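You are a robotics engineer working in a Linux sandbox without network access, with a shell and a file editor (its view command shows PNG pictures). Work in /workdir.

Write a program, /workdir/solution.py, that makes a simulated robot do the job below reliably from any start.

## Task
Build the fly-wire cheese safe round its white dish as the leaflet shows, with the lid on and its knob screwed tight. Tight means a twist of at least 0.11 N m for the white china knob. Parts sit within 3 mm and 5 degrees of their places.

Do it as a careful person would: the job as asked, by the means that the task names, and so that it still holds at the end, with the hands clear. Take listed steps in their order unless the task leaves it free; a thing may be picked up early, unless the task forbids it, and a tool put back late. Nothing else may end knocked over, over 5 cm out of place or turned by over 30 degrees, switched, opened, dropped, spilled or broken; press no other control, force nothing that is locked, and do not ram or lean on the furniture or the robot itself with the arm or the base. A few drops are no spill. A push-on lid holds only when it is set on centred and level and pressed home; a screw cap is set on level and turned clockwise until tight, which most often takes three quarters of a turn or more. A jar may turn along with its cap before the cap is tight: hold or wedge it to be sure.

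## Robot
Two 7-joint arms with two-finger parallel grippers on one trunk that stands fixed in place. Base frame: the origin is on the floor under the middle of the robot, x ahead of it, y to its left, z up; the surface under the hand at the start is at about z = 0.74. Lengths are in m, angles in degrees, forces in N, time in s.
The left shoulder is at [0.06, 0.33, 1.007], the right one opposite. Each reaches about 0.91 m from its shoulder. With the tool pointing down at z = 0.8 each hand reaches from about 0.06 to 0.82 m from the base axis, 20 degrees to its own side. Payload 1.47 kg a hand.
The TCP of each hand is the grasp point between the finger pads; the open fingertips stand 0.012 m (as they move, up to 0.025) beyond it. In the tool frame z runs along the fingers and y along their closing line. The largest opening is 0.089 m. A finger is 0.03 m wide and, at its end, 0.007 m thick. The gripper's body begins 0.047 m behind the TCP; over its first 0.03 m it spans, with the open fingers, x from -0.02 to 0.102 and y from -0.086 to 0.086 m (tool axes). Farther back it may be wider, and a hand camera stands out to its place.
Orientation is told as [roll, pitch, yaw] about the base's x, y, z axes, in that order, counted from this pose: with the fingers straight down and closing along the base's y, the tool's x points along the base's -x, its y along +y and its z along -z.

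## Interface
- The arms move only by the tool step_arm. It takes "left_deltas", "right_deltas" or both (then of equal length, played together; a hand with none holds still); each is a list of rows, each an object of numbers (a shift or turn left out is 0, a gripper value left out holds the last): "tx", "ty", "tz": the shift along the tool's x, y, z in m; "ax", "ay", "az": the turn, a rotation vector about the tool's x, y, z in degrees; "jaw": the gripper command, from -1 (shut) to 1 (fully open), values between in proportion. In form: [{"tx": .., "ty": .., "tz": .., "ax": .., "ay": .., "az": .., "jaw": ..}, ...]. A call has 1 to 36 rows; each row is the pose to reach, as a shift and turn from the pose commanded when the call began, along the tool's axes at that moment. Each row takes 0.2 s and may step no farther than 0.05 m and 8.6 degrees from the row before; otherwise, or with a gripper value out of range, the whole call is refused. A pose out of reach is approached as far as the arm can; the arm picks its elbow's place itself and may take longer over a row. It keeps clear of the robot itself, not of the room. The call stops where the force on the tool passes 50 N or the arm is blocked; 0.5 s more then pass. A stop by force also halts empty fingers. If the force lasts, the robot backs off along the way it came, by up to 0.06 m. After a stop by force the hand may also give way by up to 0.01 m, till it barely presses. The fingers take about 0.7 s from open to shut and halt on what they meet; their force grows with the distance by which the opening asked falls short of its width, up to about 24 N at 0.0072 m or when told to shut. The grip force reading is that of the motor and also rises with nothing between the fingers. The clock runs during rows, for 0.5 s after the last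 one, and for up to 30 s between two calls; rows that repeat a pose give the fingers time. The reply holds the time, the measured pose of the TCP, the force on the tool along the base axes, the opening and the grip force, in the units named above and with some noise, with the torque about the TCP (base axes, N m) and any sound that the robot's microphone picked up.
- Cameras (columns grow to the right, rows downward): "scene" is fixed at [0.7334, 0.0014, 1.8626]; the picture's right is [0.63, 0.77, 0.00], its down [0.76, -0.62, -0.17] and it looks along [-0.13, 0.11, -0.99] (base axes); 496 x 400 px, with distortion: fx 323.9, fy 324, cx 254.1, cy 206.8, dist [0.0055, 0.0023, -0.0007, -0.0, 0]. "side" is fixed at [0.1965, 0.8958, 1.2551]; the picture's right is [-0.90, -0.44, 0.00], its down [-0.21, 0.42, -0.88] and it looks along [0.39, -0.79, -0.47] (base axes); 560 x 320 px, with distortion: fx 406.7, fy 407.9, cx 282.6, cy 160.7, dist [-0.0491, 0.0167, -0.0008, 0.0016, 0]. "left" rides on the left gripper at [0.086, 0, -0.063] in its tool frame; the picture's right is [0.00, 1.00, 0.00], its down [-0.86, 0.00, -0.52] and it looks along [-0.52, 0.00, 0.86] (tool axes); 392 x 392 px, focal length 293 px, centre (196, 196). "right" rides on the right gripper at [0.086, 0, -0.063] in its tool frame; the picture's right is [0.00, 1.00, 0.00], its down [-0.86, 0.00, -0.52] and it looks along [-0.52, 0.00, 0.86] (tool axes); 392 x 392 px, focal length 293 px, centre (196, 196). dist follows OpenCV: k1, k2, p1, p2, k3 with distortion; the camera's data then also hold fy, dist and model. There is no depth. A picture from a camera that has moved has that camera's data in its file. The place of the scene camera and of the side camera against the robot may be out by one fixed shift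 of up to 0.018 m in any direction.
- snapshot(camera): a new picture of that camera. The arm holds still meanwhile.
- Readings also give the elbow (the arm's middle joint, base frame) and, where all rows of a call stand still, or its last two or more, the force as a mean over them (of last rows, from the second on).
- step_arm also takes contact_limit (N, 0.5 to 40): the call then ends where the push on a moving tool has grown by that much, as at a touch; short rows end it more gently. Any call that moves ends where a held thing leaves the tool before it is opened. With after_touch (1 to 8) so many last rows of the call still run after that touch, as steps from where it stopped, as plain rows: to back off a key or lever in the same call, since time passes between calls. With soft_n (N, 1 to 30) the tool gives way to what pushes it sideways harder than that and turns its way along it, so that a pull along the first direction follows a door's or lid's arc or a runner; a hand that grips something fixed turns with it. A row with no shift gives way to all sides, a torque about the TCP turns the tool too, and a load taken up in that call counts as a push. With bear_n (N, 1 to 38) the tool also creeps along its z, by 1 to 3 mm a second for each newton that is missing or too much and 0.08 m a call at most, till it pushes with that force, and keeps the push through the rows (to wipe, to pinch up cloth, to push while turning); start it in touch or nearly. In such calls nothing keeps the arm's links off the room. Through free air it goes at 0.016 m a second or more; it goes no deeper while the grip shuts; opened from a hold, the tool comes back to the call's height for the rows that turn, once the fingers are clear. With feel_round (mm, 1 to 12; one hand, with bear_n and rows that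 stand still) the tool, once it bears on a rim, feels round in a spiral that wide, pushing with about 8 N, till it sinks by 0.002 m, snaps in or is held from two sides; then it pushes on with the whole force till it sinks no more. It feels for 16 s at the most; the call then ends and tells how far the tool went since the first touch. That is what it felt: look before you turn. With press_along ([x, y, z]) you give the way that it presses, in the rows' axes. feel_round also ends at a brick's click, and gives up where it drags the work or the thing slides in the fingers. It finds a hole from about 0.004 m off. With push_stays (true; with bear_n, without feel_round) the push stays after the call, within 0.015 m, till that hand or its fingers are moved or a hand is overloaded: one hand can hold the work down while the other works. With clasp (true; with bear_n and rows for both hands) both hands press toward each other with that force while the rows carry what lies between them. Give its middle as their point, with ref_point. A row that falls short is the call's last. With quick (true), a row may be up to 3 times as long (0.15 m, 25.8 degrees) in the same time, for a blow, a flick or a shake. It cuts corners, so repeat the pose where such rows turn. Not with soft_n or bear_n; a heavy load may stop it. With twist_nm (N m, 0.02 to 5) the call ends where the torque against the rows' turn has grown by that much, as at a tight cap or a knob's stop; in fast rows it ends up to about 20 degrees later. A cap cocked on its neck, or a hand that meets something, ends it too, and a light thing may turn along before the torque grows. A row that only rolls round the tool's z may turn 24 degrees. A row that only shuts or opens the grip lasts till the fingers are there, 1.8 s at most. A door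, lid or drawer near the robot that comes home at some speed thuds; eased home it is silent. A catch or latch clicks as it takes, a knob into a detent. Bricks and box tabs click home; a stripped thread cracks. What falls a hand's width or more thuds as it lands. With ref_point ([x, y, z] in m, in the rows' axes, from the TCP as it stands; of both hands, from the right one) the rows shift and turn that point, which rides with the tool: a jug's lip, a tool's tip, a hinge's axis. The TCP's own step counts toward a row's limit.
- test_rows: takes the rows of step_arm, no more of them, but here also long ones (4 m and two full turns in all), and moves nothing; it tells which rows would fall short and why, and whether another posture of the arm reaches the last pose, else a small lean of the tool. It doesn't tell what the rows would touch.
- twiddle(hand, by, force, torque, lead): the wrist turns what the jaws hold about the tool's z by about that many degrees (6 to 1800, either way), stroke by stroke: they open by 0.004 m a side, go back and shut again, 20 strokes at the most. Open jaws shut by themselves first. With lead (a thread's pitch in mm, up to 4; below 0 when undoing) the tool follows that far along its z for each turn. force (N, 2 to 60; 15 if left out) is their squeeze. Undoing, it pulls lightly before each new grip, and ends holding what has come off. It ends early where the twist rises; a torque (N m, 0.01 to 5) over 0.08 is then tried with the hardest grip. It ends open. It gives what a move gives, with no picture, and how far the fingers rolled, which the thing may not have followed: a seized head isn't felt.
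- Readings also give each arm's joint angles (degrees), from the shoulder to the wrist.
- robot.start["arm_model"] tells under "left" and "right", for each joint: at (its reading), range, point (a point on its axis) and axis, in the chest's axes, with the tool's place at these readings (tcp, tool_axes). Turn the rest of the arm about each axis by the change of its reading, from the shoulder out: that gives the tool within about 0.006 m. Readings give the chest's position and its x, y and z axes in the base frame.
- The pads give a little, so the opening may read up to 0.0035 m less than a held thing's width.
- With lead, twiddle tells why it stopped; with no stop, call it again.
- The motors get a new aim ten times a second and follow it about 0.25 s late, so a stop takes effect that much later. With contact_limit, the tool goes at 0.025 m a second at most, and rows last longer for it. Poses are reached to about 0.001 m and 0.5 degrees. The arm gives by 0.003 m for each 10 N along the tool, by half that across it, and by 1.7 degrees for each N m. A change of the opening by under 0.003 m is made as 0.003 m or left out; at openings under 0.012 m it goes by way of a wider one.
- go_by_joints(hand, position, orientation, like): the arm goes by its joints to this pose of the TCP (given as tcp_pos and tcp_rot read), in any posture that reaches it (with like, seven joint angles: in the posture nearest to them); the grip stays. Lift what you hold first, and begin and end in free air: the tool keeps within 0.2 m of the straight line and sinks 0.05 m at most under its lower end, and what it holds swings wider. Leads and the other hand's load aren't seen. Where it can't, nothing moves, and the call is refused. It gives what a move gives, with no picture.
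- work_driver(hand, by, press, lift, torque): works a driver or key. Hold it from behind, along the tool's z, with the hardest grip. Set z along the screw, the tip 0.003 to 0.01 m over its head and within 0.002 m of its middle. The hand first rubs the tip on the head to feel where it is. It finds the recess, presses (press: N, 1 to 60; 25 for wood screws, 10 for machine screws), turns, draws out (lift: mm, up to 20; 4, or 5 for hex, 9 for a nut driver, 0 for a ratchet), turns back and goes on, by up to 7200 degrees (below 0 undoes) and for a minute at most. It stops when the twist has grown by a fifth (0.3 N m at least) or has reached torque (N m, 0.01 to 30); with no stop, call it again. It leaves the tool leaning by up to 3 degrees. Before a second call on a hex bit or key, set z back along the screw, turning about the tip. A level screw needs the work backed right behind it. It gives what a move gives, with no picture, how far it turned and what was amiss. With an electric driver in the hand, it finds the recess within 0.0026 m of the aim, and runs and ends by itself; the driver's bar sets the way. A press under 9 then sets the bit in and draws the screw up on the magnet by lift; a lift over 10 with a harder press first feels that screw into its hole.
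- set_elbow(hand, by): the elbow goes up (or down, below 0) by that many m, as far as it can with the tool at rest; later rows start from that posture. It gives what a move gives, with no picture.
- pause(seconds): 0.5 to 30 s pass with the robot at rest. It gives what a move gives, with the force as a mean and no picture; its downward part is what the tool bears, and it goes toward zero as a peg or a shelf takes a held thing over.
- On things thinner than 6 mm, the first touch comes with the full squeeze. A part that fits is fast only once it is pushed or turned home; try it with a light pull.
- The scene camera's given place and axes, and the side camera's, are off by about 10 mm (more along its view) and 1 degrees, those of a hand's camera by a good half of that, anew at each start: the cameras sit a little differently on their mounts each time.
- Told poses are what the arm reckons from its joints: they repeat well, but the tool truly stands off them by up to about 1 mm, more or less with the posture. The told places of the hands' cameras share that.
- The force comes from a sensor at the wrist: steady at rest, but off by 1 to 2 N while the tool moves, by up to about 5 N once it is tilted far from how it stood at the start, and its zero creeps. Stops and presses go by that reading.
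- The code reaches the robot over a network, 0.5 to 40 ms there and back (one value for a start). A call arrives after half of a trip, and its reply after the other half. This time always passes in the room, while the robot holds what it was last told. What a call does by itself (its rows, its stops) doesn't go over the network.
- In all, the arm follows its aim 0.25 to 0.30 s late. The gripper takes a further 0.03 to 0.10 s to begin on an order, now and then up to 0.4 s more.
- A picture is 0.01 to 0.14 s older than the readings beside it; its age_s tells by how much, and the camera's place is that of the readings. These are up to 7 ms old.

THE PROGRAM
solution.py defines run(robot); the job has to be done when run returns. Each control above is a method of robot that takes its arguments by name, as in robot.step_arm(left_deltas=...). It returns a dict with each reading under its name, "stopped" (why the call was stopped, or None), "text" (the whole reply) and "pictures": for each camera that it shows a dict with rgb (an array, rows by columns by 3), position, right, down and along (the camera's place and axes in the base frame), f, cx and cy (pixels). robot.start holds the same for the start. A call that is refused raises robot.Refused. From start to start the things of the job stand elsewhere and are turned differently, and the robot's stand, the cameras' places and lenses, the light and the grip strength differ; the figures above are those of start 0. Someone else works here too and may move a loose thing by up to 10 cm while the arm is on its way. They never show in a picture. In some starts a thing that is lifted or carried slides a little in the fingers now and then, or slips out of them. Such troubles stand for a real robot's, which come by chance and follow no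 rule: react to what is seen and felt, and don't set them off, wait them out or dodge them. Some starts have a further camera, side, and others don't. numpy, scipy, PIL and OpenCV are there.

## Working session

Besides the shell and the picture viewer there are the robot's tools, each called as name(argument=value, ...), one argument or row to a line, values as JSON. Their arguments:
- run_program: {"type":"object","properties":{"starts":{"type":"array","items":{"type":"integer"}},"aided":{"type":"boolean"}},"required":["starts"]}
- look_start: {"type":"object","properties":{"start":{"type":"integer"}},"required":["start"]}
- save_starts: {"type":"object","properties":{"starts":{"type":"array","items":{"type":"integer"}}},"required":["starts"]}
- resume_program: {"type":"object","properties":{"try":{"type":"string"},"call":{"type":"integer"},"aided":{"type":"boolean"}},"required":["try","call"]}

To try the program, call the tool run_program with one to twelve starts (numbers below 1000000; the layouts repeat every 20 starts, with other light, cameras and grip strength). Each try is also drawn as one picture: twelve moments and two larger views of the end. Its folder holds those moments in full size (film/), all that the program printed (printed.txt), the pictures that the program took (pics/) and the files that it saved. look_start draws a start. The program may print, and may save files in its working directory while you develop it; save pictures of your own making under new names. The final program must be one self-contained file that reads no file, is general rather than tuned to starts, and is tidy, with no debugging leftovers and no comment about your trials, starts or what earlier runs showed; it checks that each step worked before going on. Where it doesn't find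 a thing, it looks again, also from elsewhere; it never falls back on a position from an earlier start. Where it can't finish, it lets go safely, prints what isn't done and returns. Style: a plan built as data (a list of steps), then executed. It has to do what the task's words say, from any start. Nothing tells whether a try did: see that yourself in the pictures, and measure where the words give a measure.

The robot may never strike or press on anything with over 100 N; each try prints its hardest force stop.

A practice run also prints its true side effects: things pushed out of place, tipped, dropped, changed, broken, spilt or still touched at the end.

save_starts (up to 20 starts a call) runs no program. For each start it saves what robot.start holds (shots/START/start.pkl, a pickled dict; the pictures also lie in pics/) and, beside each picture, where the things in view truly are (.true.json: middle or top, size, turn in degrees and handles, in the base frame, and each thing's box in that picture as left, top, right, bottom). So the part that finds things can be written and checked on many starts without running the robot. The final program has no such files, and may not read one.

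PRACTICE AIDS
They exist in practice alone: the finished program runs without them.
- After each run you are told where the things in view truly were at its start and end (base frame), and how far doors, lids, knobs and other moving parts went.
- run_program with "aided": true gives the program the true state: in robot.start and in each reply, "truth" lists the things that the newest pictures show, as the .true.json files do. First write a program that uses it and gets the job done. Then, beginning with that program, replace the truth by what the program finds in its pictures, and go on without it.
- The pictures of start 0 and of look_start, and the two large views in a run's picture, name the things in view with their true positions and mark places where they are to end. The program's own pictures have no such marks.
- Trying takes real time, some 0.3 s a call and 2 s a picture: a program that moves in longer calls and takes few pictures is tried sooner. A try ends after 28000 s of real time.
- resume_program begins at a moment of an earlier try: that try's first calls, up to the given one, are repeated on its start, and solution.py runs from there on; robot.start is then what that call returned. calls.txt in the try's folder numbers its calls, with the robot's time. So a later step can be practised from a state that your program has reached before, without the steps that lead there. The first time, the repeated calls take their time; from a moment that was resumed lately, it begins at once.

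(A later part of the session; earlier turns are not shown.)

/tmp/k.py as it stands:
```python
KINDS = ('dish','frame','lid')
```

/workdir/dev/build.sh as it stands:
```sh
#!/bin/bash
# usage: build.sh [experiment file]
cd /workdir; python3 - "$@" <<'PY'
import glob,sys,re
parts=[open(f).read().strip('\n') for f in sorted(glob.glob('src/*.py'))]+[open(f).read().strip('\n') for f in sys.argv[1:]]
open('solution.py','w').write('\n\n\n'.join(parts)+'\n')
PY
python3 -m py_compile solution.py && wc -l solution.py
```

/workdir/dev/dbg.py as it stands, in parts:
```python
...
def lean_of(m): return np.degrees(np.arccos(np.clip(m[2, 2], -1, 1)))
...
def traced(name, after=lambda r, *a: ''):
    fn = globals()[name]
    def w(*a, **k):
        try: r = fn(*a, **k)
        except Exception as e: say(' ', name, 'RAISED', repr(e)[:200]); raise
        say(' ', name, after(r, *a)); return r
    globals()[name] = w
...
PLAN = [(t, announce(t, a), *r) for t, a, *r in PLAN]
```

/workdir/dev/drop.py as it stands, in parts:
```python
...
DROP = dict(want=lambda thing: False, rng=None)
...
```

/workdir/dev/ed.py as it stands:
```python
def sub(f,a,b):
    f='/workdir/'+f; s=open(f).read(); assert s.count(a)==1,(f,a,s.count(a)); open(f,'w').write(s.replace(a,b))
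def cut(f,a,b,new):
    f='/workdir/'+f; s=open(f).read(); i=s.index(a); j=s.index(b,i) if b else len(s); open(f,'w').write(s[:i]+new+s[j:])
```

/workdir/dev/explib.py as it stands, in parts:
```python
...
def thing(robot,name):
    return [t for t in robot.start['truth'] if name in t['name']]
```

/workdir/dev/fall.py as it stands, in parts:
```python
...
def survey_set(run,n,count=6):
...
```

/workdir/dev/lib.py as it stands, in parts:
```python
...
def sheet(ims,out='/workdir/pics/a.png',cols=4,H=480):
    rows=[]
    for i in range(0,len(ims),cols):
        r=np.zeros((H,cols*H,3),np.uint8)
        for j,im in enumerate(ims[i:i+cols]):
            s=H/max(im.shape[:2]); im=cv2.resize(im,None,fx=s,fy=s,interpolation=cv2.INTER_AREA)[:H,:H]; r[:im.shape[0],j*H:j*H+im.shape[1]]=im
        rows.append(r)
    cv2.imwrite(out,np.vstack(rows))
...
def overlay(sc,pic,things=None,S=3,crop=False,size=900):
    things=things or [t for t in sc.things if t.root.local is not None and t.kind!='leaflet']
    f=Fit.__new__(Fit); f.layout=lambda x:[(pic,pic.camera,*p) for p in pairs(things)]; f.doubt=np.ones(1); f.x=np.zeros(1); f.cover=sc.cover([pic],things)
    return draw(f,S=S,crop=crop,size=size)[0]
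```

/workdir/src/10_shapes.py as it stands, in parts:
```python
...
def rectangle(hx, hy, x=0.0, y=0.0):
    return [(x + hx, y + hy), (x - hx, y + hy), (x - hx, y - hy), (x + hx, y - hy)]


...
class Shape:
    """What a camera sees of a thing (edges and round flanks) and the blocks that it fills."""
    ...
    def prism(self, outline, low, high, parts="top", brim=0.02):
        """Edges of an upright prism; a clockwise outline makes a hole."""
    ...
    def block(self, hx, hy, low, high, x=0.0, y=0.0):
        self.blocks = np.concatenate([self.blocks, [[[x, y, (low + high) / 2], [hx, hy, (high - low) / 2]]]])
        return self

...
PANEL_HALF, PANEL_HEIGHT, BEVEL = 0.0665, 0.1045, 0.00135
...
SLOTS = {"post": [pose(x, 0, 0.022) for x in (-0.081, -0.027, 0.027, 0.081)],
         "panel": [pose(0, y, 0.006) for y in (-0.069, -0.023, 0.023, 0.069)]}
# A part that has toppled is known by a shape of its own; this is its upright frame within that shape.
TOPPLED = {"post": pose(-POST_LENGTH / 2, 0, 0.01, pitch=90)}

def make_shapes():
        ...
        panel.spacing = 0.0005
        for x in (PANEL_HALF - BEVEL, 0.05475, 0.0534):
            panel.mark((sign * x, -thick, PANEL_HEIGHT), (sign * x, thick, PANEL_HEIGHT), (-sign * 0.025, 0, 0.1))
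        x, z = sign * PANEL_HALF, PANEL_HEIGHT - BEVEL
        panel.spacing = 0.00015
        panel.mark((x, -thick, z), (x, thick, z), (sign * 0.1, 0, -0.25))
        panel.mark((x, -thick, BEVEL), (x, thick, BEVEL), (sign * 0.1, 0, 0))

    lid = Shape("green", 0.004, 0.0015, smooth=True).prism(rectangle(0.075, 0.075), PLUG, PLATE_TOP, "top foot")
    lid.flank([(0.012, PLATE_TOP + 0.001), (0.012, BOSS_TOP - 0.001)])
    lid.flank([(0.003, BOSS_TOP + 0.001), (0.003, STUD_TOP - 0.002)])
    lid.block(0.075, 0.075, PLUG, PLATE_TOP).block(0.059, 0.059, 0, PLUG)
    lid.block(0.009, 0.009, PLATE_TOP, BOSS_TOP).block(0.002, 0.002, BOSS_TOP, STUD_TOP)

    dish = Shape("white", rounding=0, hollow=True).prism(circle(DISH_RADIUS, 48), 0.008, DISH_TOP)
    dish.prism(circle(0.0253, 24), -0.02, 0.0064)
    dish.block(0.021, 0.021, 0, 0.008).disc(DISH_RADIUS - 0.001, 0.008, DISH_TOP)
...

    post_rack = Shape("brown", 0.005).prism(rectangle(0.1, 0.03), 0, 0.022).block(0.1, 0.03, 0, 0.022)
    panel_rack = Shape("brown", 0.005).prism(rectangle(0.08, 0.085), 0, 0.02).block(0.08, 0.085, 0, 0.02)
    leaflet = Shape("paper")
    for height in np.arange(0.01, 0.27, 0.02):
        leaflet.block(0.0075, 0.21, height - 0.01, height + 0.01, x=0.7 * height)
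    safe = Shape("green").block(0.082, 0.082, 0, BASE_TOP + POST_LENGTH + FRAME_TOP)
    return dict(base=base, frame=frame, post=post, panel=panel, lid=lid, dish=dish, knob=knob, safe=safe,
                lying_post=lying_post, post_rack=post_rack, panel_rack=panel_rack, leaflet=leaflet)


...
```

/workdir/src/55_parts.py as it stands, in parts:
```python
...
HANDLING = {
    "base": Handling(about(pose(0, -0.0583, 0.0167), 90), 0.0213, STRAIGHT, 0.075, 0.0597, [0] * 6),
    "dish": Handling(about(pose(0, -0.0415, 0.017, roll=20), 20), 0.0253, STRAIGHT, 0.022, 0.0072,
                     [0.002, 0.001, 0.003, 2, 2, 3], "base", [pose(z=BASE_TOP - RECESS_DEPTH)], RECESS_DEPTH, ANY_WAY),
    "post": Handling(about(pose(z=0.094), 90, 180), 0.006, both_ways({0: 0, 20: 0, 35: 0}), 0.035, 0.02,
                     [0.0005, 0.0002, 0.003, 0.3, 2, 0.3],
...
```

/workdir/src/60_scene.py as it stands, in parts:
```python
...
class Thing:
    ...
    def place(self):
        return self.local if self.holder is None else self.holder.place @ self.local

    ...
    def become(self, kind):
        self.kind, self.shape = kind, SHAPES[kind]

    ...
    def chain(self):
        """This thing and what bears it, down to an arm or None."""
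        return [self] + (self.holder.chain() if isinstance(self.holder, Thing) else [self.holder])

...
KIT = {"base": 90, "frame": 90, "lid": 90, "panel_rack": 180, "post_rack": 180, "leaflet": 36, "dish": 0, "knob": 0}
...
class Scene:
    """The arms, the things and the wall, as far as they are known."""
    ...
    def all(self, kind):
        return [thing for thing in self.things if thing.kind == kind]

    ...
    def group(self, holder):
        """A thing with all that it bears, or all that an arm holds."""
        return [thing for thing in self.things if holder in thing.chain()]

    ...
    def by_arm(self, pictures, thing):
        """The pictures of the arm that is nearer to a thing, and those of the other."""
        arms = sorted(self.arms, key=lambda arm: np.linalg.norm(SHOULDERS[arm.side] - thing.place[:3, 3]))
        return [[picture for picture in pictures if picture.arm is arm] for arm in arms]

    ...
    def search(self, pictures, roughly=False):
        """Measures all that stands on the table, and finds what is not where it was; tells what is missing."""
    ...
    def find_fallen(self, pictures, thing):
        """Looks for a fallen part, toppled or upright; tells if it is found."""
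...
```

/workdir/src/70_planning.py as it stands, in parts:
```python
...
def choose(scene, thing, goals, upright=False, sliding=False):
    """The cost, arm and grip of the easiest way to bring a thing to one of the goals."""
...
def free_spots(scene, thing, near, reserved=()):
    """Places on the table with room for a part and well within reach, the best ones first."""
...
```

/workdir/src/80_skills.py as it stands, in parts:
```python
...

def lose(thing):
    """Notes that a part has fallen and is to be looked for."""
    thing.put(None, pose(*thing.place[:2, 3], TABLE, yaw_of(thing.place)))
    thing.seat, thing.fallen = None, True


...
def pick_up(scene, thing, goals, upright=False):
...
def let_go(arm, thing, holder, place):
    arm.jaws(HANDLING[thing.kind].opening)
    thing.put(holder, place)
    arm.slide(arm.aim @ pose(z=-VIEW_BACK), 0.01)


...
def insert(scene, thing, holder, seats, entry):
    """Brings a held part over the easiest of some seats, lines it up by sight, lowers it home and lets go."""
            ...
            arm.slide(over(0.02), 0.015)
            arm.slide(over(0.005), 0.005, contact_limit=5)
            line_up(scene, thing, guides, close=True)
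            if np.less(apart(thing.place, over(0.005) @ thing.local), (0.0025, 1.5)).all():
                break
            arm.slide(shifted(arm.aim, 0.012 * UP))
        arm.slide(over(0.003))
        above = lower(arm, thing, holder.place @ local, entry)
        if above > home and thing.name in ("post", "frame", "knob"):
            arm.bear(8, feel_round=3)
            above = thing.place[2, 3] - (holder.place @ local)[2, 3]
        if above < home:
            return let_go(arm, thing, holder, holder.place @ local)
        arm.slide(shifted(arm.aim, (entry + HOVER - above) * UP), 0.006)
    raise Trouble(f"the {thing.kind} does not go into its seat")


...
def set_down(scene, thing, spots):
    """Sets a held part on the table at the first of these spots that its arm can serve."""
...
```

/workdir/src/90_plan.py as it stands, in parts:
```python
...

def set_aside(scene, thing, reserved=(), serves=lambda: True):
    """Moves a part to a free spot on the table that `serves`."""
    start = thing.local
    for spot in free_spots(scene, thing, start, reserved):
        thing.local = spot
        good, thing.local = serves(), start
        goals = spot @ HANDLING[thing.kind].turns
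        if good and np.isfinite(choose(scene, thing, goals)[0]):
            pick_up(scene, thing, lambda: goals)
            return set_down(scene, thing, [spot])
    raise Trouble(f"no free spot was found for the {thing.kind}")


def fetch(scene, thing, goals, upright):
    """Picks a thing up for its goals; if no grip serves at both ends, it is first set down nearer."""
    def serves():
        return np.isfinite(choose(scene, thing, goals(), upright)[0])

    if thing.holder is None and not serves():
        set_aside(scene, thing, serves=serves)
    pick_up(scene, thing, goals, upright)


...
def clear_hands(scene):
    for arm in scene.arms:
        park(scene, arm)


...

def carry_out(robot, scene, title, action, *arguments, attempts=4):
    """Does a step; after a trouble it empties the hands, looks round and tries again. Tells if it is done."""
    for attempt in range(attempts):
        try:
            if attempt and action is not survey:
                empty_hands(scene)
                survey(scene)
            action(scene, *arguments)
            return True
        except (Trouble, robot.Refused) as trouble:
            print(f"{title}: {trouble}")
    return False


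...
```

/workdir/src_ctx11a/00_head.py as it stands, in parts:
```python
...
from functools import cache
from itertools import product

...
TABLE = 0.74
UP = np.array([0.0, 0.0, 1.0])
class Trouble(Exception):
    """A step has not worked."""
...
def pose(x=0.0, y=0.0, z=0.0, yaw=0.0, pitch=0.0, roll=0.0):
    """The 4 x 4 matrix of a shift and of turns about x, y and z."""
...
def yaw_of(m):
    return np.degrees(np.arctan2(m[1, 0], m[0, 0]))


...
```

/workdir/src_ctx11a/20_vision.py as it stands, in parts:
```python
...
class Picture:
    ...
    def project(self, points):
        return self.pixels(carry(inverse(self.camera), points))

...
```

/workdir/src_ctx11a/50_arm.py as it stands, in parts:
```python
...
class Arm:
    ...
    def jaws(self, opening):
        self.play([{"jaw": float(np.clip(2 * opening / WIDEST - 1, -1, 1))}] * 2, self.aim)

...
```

run_program(
  starts=[128],
)

```text
start 128: the program ran to its end; ended at 777 s after 515 calls; force stops 0; side effects: none; picture: runs/052_start128/film.png
truly, at the start (base frame, m): oak safe base middle [0.496, -0.124, 0.751], turned 12.0 degrees; grooved corner post middle [0.517, 0.172, 0.811], turned -118.0 degrees; fly-wire panel middle [0.644, 0.097, 0.798], turned -57.0 degrees; grooved corner post middle [0.491, 0.125, 0.811], turned -28.0 degrees; fly-wire panel middle [0.683, 0.122, 0.798], turned -57.0 degrees; grooved corner post middle [0.466, 0.077, 0.811], turned -118.0 degrees; fly-wire panel middle [0.722, 0.147, 0.798], turned -57.0 degrees; grooved corner post middle [0.441, 0.029, 0.811], turned 152.0 degrees; fly-wire panel middle [0.76, 0.171, 0.798], turned -57.0 degrees; white cheese dish middle [0.595, 0.329, 0.754], turned 173.0 degrees; square top frame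 middle [0.568, -0.421, 0.747], turned -95.0 degrees; green safe lid middle [0.712, -0.222, 0.759], turned -14.0 degrees; white china knob middle [0.851, -0.31, 0.754], turned -85.0 degrees; post rack middle [0.479, 0.101, 0.751], turned -118.0 degrees; panel rack middle [0.702, 0.134, 0.75], turned -57.0 degrees
truly, at the end (base frame, m): oak safe base middle [0.516, -0.122, 0.751], turned -3.0 degrees; grooved corner post middle [0.441, -0.191, 0.811], turned -3.0 degrees; fly-wire panel middle [0.588, -0.126, 0.814], turned -93.0 degrees; grooved corner post middle [0.585, -0.198, 0.811], turned 88.0 degrees; fly-wire panel middle [0.512, -0.194, 0.814], turned -3.0 degrees; grooved corner post middle [0.592, -0.054, 0.811], turned 177.0 degrees; fly-wire panel middle [0.52, -0.05, 0.814], turned 177.0 degrees; grooved corner post middle [0.448, -0.047, 0.811], turned -93.0 degrees; fly-wire panel middle [0.444, -0.118, 0.814], turned 87.0 degrees; white cheese dish middle [0.515, -0.123, 0.77], turned 109.0 degrees; square top frame middle [0.516, -0.122, 0.874], turned 87.0 degrees; green safe lid middle [0.516, -0.122, 0.892], turned -94.0 degrees; white china knob middle [0.516, -0.122, 0.916], turned -179.0 degrees; living room light switch middle [0.55, -0.637, 1.15], slid to -0.0 (shut 0.0, open 0.003)
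truly, parts that move: living room light switch slides from 0 (shut) to 3 (open) mm: -0 at the start, -0 to -0 on the way, -0 at the end
set the top frame on the pegs: the frame does not lie as it should
The cheese safe is built and its knob is tight.
```

```bash
cd /workdir; awk '/== set the top frame/{c++} c==1' runs/052_start128/log.txt | grep -v "_rack\|knob\| lid " | cut -c1-150 | uniq | head -60
```

```text
435 == set the top frame on the pegs
445    p58 frame 0.98/147 [-0.1  0.5  0. ]
449   take frame right tilt 0 w=24.8 at [ 567.8 -420.4] q=[-10.  37.   0.  99.  -0.  44.  86.]
452    p59 frame@hand 0.92/78 [ 0.5  0.  -0.7  0.   0.1 -0.1]
452    p59 frame@hand 0.92/78 [ 0.5  0.  -6.7  0.   0.1 -0.1]
452    p59 frame@hand 0.94/78 [  0.5   0.  -12.7   0.    0.1  -0.1]
452    p59 frame@hand 0.48/114 [ -1.1  -0.6 -11.6   0.7   4.5   1.6]
452   measure_in_hand frame True p59 [   0.3   72.6   26.7  127.2 -127.2   -0.1]
458    p60 base 0.86/489 [0.  0.1 0.3]
458    p60 base 0.85/489 [0.  0.1 0.3]
458    p60 frame@hand 0.95/78 [-0.  -0.   0.   0.1  0.   0. ]
458    p60 frame@hand 0.95/78 [-0.  -0.  -6.   0.1 -0.   0. ]
458    p60 frame@hand 0.95/78 [ -0.1  -0.  -11.9   0.1  -0.    0. ]
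458    p60 frame@hand 0.47/114 [ -0.4  -0.6 -10.6   0.5   2.6   2.4]
458   measure_in_hand frame True p60 [   0.2   72.5   26.7  127.3 -127.1   -0.1]
458    p60 base/post 0.91/204 [ 0.  -0.1]
462    p61 frame@hand 0.94/78 [ 0.  0.  0.  0. -0.  0.]
462    p61 frame@hand 0.94/78 [-0.  -0.  -5.9  0.  -0.   0. ]
462    p61 frame@hand 0.73/95 [  0.5  -0.2 -11.1   0.3   1.8  -0.3]
462    p61 frame@hand 0.39/99 [ 0.6 -0.7 -8.9 -0.1 -0.7  3.1]
462   measure_in_hand frame True p61 [   0.1   72.5   26.8  127.3 -127.1   -0.1]
462    p61 base/post 0.79/47 [0.3 0. ]
462    p61 base/post 0.89/47 [-1.1 -1.1]
465    stop r stopped in row 7 (right hand): the force on the tool changed by as muc [517.4 -51.1 896.8] F [-0.4  0.   0.6]
466    stop r stopped in row 2 (right hand): the force on the tool changed by as muc [518.1 -50.9 897. ] F [-0.6 -0.5  0. ]
466   lower above 3.9 err [ 0.1 -0.1  3.9 -0.5  0.5 -0.3] F [-0.6 -0.5  0. ]
469   insert 
470    p62 base 0.64/383 [ 1.2  0.9 -0.3]
470    p62 base 0.63/383 [ 1.2  0.9 -0.3]
470    p62 base 0.62/383 [ 1.2  0.9 -0.3]
470    p62 frame 0.73/148 [-0.3  1.6  3.5 -0.2  0.  -1.7]
470    p62 frame 0.98/148 [-0.6  1.7  5.1 -0.2  1.8 -1.5]
473    p63 base 0.59/605 [-0.3 -0.1  0.1]
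473    p63 base 0.59/605 [-0.2 -0.1  0.1]
473    p63 base 0.59/605 [-0.3 -0.1  0.1]
473    p63 frame 0.51/260 [ 1.3 -1.4 -1.1 -0.5  0.4 -1.8]
473    p63 frame 1.00/252 [-0.8  1.1  5.7 -0.3  1.9 -1.7]
476    p64 base 0.60/564 [-0.5  0.3  0.1]
476    p64 base 0.59/564 [-0.5  0.3  0.1]
476    p64 base 0.60/564 [-0.5  0.3  0.1]
476    p64 frame 0.66/283 [ 0.2  0.5  4.3 -0.3 -0.1 -2.4]
476    p64 frame 0.99/279 [-0.6  0.7  5.5 -0.4  1.9 -1.8]
476   check_seated RAISED Trouble('the frame does not lie as it should')
512    p68 base 0.92/1405 [ 0.  -0.1 -0.1]
512   survey 
```

```bash
cd /workdir; python3 - <<'E'
import re,glob,collections,numpy as np
D=collections.defaultdict(list)
for f in glob.glob('runs/02[4-8]*/log.txt'):
    k=None
    for l in open(f):
        m=re.search(r' take (\w+)',l)
        if m:k=m.group(1)
        m=re.search(r'lower above (\S+)',l)
        if m:D[k].append(float(m.group(1)))
for k,v in D.items(): print(k,len(v),np.percentile(v,[0,5,50,90,95,98,100]).round(1))
E
cat > dev/expP.py <<'E'
def run(robot):
    sc = Scene(robot); DROP['rng'] = np.random.default_rng(int(abs(robot.start['left_tcp_pos'][0]) * 1e4) + SEED)
    for step in PLAN[:4]: carry_out(robot, sc, *step)
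    for step in [s for s in PLAN if s[-1] in ('post', 'panel')][:8 if KIND == 'panel' else 4]:
        armed = [step[-1] == KIND]
        def want(t):
            go = armed[0] and t.kind == KIND; armed[0] = False
            return go
        DROP['want'] = want
        ok = carry_out(robot, sc, *step); print('->', step[0], ok)
        if not ok:
            carry_out(robot, sc, 'let go', let_go_safely)
            for t in [t for t in sc.things if t.name == KIND and t.holder is None]:
                t.become(t.kind); t.fallen = False; t.kind = 'junk'; KIT['junk'] = 360
    clear_hands(sc)
_bm = Scene.best_match
def bm(self, p, t):
    r = _bm(self, p, t); m = r[1]; print(f'   match p{p[0].n} {t.kind} {r[0]:.2f}', ((m[:3, 3] - TABLE * UP) * 1e3).round(), round(yaw_of(m)), round(lean_of(m))); return r
Scene.best_match = bm
traced('stand_up'); traced('set_down')
E
echo "KIND, SEED = 'post', 3" > /tmp/k.py; dev/build.sh dev/dbg.py dev/drop.py /tmp/k.py dev/expP.py
```

```text
frame 46 [0.1 0.3 0.8 1.4 1.6 1.7 1.7]
dish 52 [-2.  -1.1 -0.1  2.9  4.1  4.5  4.7]
post 175 [-1.2 -0.8  0.  14.3 14.7 15.3 15.4]
panel 172 [-2.2 -0.6  0.3  1.4  1.9  2.7  7.7]
lid 45 [-1.  -0.7  0.   0.8  1.   1.7  6.3]
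knob 54 [-0.9 -0.5  0.   0.7  0.9  1.3  1.6]
1861 solution.py
```

resume_program(
  try="051_start122",
  call=1,
)

```text
start 122: the program ran to its end; ended at 738 s after 477 calls; force stops 0; side effects: none; picture: runs/053_start122/film.png
truly, at the start (base frame, m): oak safe base middle [0.533, -0.03, 0.751], turned -89.0 degrees; grooved corner post middle [0.392, 0.151, 0.811], turned -103.0 degrees; fly-wire panel middle [0.523, 0.198, 0.798], turned -83.0 degrees; grooved corner post middle [0.38, 0.099, 0.811], turned -13.0 degrees; fly-wire panel middle [0.569, 0.204, 0.798], turned -83.0 degrees; grooved corner post middle [0.367, 0.046, 0.811], turned -103.0 degrees; fly-wire panel middle [0.614, 0.209, 0.798], turned -83.0 degrees; grooved corner post middle [0.355, -0.006, 0.811], turned 167.0 degrees; fly-wire panel middle [0.66, 0.214, 0.798], turned -83.0 degrees; white cheese dish middle [0.46, 0.401, 0.754], turned 97.0 degrees; square top frame middle [0.467, -0.23, 0.747], turned -88.0 degrees; green safe lid middle [0.672, -0.344, 0.759], turned 173.0 degrees; white china knob middle [0.426, -0.435, 0.754], turned -61.0 degrees; post rack middle [0.374, 0.072, 0.751], turned -103.0 degrees; panel rack middle [0.591, 0.206, 0.75], turned -83.0 degrees
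truly, at the end (base frame, m): oak safe base middle [0.533, -0.03, 0.751], turned -89.0 degrees; grooved corner post middle [0.606, -0.101, 0.811], turned 91.0 degrees; fly-wire panel middle [0.523, 0.198, 0.798], turned -83.0 degrees; grooved corner post middle [0.604, 0.043, 0.811], turned -179.0 degrees; fly-wire panel middle [0.569, 0.204, 0.798], turned -83.0 degrees; grooved corner post middle [0.46, 0.041, 0.811], turned -89.0 degrees; fly-wire panel middle [0.614, 0.209, 0.798], turned -83.0 degrees; grooved corner post middle [0.463, -0.103, 0.811], turned 1.0 degrees; fly-wire panel middle [0.66, 0.214, 0.798], turned -83.0 degrees; white cheese dish middle [0.534, -0.029, 0.77], turned -172.0 degrees; square top frame middle [0.467, -0.23, 0.747], turned -88.0 degrees; green safe lid middle [0.672, -0.344, 0.759], turned 173.0 degrees; white china knob middle [0.426, -0.435, 0.754], turned -61.0 degrees; living room light switch middle [0.45, -0.587, 1.15], slid to -0.0 (shut 0.0, open 0.003)
truly, parts that move: living room light switch slides from 0 (shut) to 3 (open) mm: -0 at the start, -0 to -0 on the way, -0 at the end
DROPPED post at share 0.65, foot [0.596, -0.077, 0.147]
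stand post 1 in the base: the post has slipped out of the fingers
   match p15 lying_post 0.97 [ 693. -141.   -1.] -31 3
-> stand post 1 in the base True
DROPPED post at share 0.06, foot [0.429, 0.1, 0.07]
stand post 2 in the base: the post has slipped out of the fingers
   match p38 lying_post 0.94 [ 391. -540.   -1.] -132 0
stand post 2 in the base: no free spot was found for the lying_post
-> stand post 2 in the base True
DROPPED post at share 0.34, foot [0.421, -0.028, 0.07]
stand post 3 in the base: the post has slipped out of the fingers
   match p69 lying_post 0.71 [ 402. -220.   16.] -87 17
   match p69 post 0.91 [409. -11.  17.] -155 0
-> stand post 3 in the base True
DROPPED post at share 0.85, foot [0.462, -0.103, 0.063]
stand post 4 in the base: the post is not seen as it should lie in the fingers
-> stand post 4 in the base True
```

```bash
cd /workdir; grep -v " p[0-9]* \(base\|frame\|lid\|knob\|panel_rack\|dish\|post\)[ /]" runs/053_start122/log.txt | awk '/== stand post 1/{c=1} /== stand post 3/{c=0} c' | grep -v "lying_post 0\|@hand" | cut -c1-160 | uniq | head -70
```

```text
83 == stand post 1 in the base
91    p12 post_rack 0.78/372 [ 0.2  0.  -0. ]
94    p13 post_rack 0.85/363 [-0.1  0.  -0. ]
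99   take post right tilt 0 w=20.0 at [392.5 151.4] q=[ 54.  28.   2.  97.  -1.  55. -20.]
102   measure_in_hand post True p14 [  -0.3   -0.1  100.4   -0.  -179.8   -0.1]
108    stop r None [595.9 -77.7 987.5] F [0.1 0.3 0. ] heard: thud
108 DROPPED post
109   insert RAISED Trouble('the post has slipped out of the fingers')
141    p15 post_rack 0.82/745 [-0.  -0.1  0.1]
141   survey 
141 == stand post 1 in the base
164   take lying_post right tilt 0 w=20.0 at [ 692.2 -142.4] q=[20. 45. -0. 84.  0. 50. 50.]
167   measure_in_hand lying_post True p22 [ 38.2   0.1  28.9 179.9   0.3   0.3]
175   measure_in_hand lying_post True p23 [ 38.4   0.1  28.9 179.9   0.2   0.4]
178    stop r stopped in row 10 (right hand): the force on the tool changed by as mu [ 526.2 -470.5  767.8] F [0.3 0.  0.3]
178   lower above -1.0 err [ 0.2  0.3 -1.  -0.1  0.1  0.1] F [0.3 0.  0.3]
181   set_down 
198   take lying_post right tilt 45 w=20.0 at [ 519.9 -431. ] q=[ 16.  27.  -5. 122. -54.  56. 143.]
201   measure_in_hand lying_post True p26 [ 15.5   0.1  58.4  -0.2 134.2  -0.1]
211    p27 post_rack 0.74/204 [-0.   1.  -0.1]
211    p27 post_rack 0.73/204 [-0.   1.  -0.1]
211    p27 post_rack 0.74/204 [-0.   1.  -0.1]
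211   measure_in_hand lying_post True p27 [ 15.5   0.2  58.8  -0.4 134.1  -0.2]
211    p27 post_rack/post_rack 1.00/25 [ 0.1 -0. ]
214   measure_in_hand lying_post True p28 [ 15.6   0.3  58.6  -0.5 134.   -0.2]
214    p28 post_rack/post_rack 1.00/24 [-0.1 -0.1]
219    stop r stopped in row 4 (right hand): the force on the tool changed by as muc [373.3 156.6 867.3] F [0.6 0.5 0.3]
219   lower above -0.1 err [-0.1  0.8 -0.4 -0.  -0.1 -0.3] F [0.6 0.5 0.3]
222   insert 
222   stand_up 
227    p29 post_rack 0.80/374 [ 0.  -0.7  0.1]
227    p29 post_rack 0.80/375 [ 0.  -0.7  0.1]
227    p29 post_rack 0.80/374 [ 0.  -0.7  0.1]
230    p30 post_rack 0.86/363 [-0.1  0.   0. ]
235   take post right tilt 0 w=20.0 at [392.2 151.3] q=[ 53.  28.   2.  97.  -2.  55. -20.]
238   measure_in_hand post True p31 [   0.2   -0.4  100.3   -0.  -179.7   -0.5]
244   measure_in_hand post True p32 [   0.    -0.3  100.3    0.1 -179.8   -0.4]
248   measure_in_hand post True p33 [  -0.    -0.3  100.3    0.1 -179.8   -0.3]
253    stop r stopped in row 4 (right hand): the force on the tool changed by as muc [ 607.1 -101.1  861.9] F [0.3 0.5 0. ]
253   lower above -0.4 err [ 0.7 -0.2 -0.4  0.2 -0.3 -0.1] F [0.3 0.5 0. ]
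256   insert 
257   check_seated 
257 == stand post 2 in the base
265    p35 post_rack 0.86/243 [-0.2 -0.  -0.1]
273    p36 post_rack 0.85/351 [ 0.2 -0.1 -0.1]
279   take post right tilt 0 w=20.0 at [379.9  98.7] q=[ 51.  19.   2. 110.  -1.  51. -23.]
282   measure_in_hand post True p37 [   0.4    0.1  100.4 -127.1 -127.1    0.6]
284 DROPPED post
286   insert RAISED Trouble('the post has slipped out of the fingers')
304    stop r None [ 419.5 -461.2 1227.3] F [0.2 0.4 0. ] heard: thud
320    p38 post_rack 0.80/486 [-0.3  0.3  0.1]
320   survey 
320 == stand post 2 in the base
346   take lying_post right tilt 22 w=20.0 at [ 391.3 -539.9] q=[-20.  12.  -6. 139. -32.  40. -47.]
349   measure_in_hand lying_post True p45 [  24.9   -0.1   23.6    0.3 -157.6   -0.5]
349   set_down RAISED Trouble('no free spot was found for the lying_post')
349   stand_up RAISED Trouble('no free spot was found for the lying_post')
357   measure_in_hand lying_post True p46 [  24.6   -0.2   23.5    0.1 -158.    -0.7]
360    stop r stopped in row 10 (right hand): the force on the tool changed by as mu [ 542.  -491.2  771.1] F [0.4 0.2 0.5]
360   lower above 0.1 err [ 0.  -0.1  0.1 -0.   0.2 -0.1] F [0.4 0.2 0.5]
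364   set_down 
399    p47 post_rack 0.82/497 [ 0.4 -0.1 -0.1]
399    p50 lying_post 1.00/306 [ 0.5  0.5 -0. ]
399   survey 
399 == stand post 2 in the base
413   take lying_post right tilt 0 w=20.0 at [ 556.  -491.6] q=[-19.  27.   1. 117.  -1.  36. -17.]
416   measure_in_hand lying_post True p54 [   1.5    0.2   27.     0.  -179.2   -0.1]
420   measure_in_hand lying_post True p55 [   0.6    0.1   28.     0.2 -179.8    0. ]
424    stop r stopped in row 9 (right hand): the force on the tool changed by as muc [ 526.2 -461.4  768.7] F [-0.1  0.3  0.5]
424   lower above 0.7 err [-0.1  0.3  0.7 -0.2 -0.   0.2] F [-0.1  0.3  0.5]
```

View /workdir/runs/053_start122/film.png

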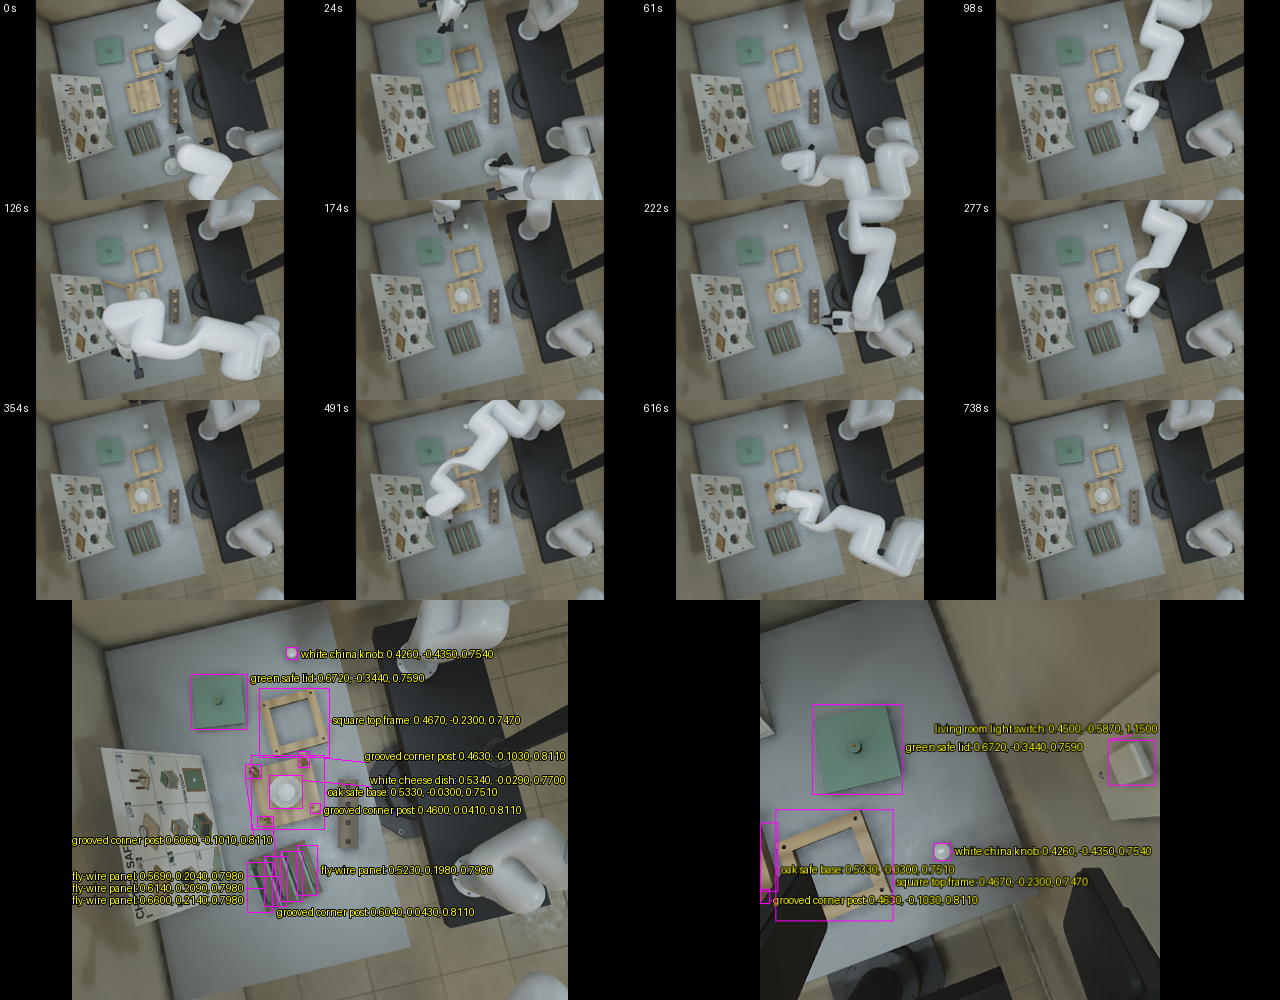

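```bash
cd /workdir; python3 - <<'E'
import sys; sys.path.insert(0,'dev')
from ed import *
sub('src/00_head.py','from itertools import product','from itertools import chain, product')
sub('src/80_skills.py','''        lose(thing)
        raise Trouble(f"the {thing.kind} has slipped''','''        arm.jaws(HANDLING[thing.kind].opening)
        lose(thing)
        raise Trouble(f"the {thing.kind} has slipped''')
sub('src/80_skills.py','''        if above > home and thing.name in ("post", "frame", "knob"):''','''        if above > 0.0025 and thing.name in ("post", "frame", "knob"):''')
cut('src/90_plan.py','def set_aside(','def fetch(','''def supposing(thing, place, test):
    """The outcome of a test with a thing supposed to lie at another place."""
    kept, thing.holder, thing.local = (thing.holder, thing.local), None, place
    outcome = test()
    thing.holder, thing.local = kept
    return outcome


def set_aside(scene, thing, reserved=(), serves=lambda: True):
    """Moves a part to a free spot on the table that `serves`."""
    spots = (spot for spot in free_spots(scene, thing, thing.place, reserved) if supposing(thing, spot, serves))
    for spot in spots:
        goals = spot @ HANDLING[thing.kind].turns
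        if np.isfinite(choose(scene, thing, goals)[0]):
            pick_up(scene, thing, lambda: goals)
            return set_down(scene, thing, chain([spot], spots))
    raise Trouble(f"no free spot was found for the {thing.kind}")


''')
sub('src/90_plan.py','attempts=4','attempts=5')
sub('src/10_shapes.py','''0, 0.01, pitch=90)}''','''0, 0.01, pitch=90), "panel": pose(0, PANEL_HEIGHT / 2, 0.003, roll=90)}''')
sub('src/10_shapes.py','''    lid = Shape("green"''','''    hx, hy, bar = PANEL_HALF, PANEL_HEIGHT / 2, 0.012
    lying_panel = Shape("green", 0.004, 0.0008, smooth=True).prism(rectangle(hx, hy), 0, 2 * thick, "top foot")
    lying_panel.prism(rectangle(hx - bar, hy - bar)[::-1], thick, 2 * thick, "top foot")
    for sign in (-1, 1):
        lying_panel.block(hx, bar / 2, 0, 2 * thick, y=sign * (hy - bar / 2))
        lying_panel.block(bar / 2, hy, 0, 2 * thick, x=sign * (hx - bar / 2))

    lid = Shape("green"''')
sub('src/10_shapes.py','''lying_post=lying_post, post_rack=post_rack, panel_rack=panel_rack, leaflet=leaflet)''','''lying_post=lying_post, lying_panel=lying_panel, post_rack=post_rack, panel_rack=panel_rack,
                leaflet=leaflet)''')
E
cd dev; cat > lp4.py <<'E'
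from fall import *
def p6(m): return np.r_[(m[:3, 3]-TABLE*UP) * 1e3, yaw_of(m), lean_of(m)].round(0)
_b=Scene.best_match
def bm(self,p,t):
    t0=time.time(); r=_b(self,p,t); print('    ',t.kind,round(r[0],2),p6(r[1]),round(time.time()-t0),'s'); return r
Scene.best_match=bm
ims=[]
for r,n in [('029',47),('029',55),('030',45),('030',53),('031',47),('031',55),('025_start84',37)]:
    sc,pics=survey_set(r,n); thing=[t for t in sc.all('panel') if t.holder is None][-1]; thing.fallen=True
    sc.things=[t for t in sc.things if t is thing or not(t.holder is None and t.kind in SLOTS)]
    print(r,n,sc.find_fallen(pics,thing),thing.kind,thing.fallen,p6(thing.local))
    pic=min(sc.by_arm(pics,thing)[0],key=lambda p:np.linalg.norm(p.project(thing.place[:3,3])-196))
    im=overlay(sc,pic,[thing],S=4,size=2000); c=(pic.project(thing.place[:3,3])*4).astype(int); im=np.pad(im,((240,240),(240,240),(0,0)))
    ims.append(im[c[1]:c[1]+480,c[0]:c[0]+480])
sheet(ims,cols=4,H=330)
E
python3 lp4.py
```

```text
     lying_panel 0.94 [ 406.  117.    0. -159.    1.] 7 s
029 47 True lying_panel True [ 406.  117.    0. -159.    1.]
     lying_panel 0.95 [638.  99.  49. -16.  42.] 35 s
029 55 True lying_panel True [638.  99.  49. -16.  42.]
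     lying_panel 0.0 [641. -22.   0.  80.   0.] 36 s
     panel 0.94 [ 636.  -16.   20. -107.    1.] 5 s
030 45 True panel True [ 636.  -16.   20. -107.    1.]
     lying_panel 0.93 [608. 102.  32. -40.  11.] 8 s
030 53 True lying_panel True [608. 102.  32. -40.  11.]
     lying_panel 0.92 [595.  53.  34. -74.   9.] 8 s
031 47 True lying_panel True [595.  53.  34. -74.   9.]
     lying_panel 0.88 [594.  54.  35. -74.   8.] 8 s
     panel 0.66 [685. 123.  28. -80.  24.] 28 s
031 55 True lying_panel True [594.  54.  35. -74.   8.]
     lying_panel 0.0 [ 482.   -3.    0. -109.    0.] 33 s
     panel 0.82 [482.  31.  14. -96.   1.] 5 s
025_start84 37 True panel True [482.  31.  14. -96.   1.]
```

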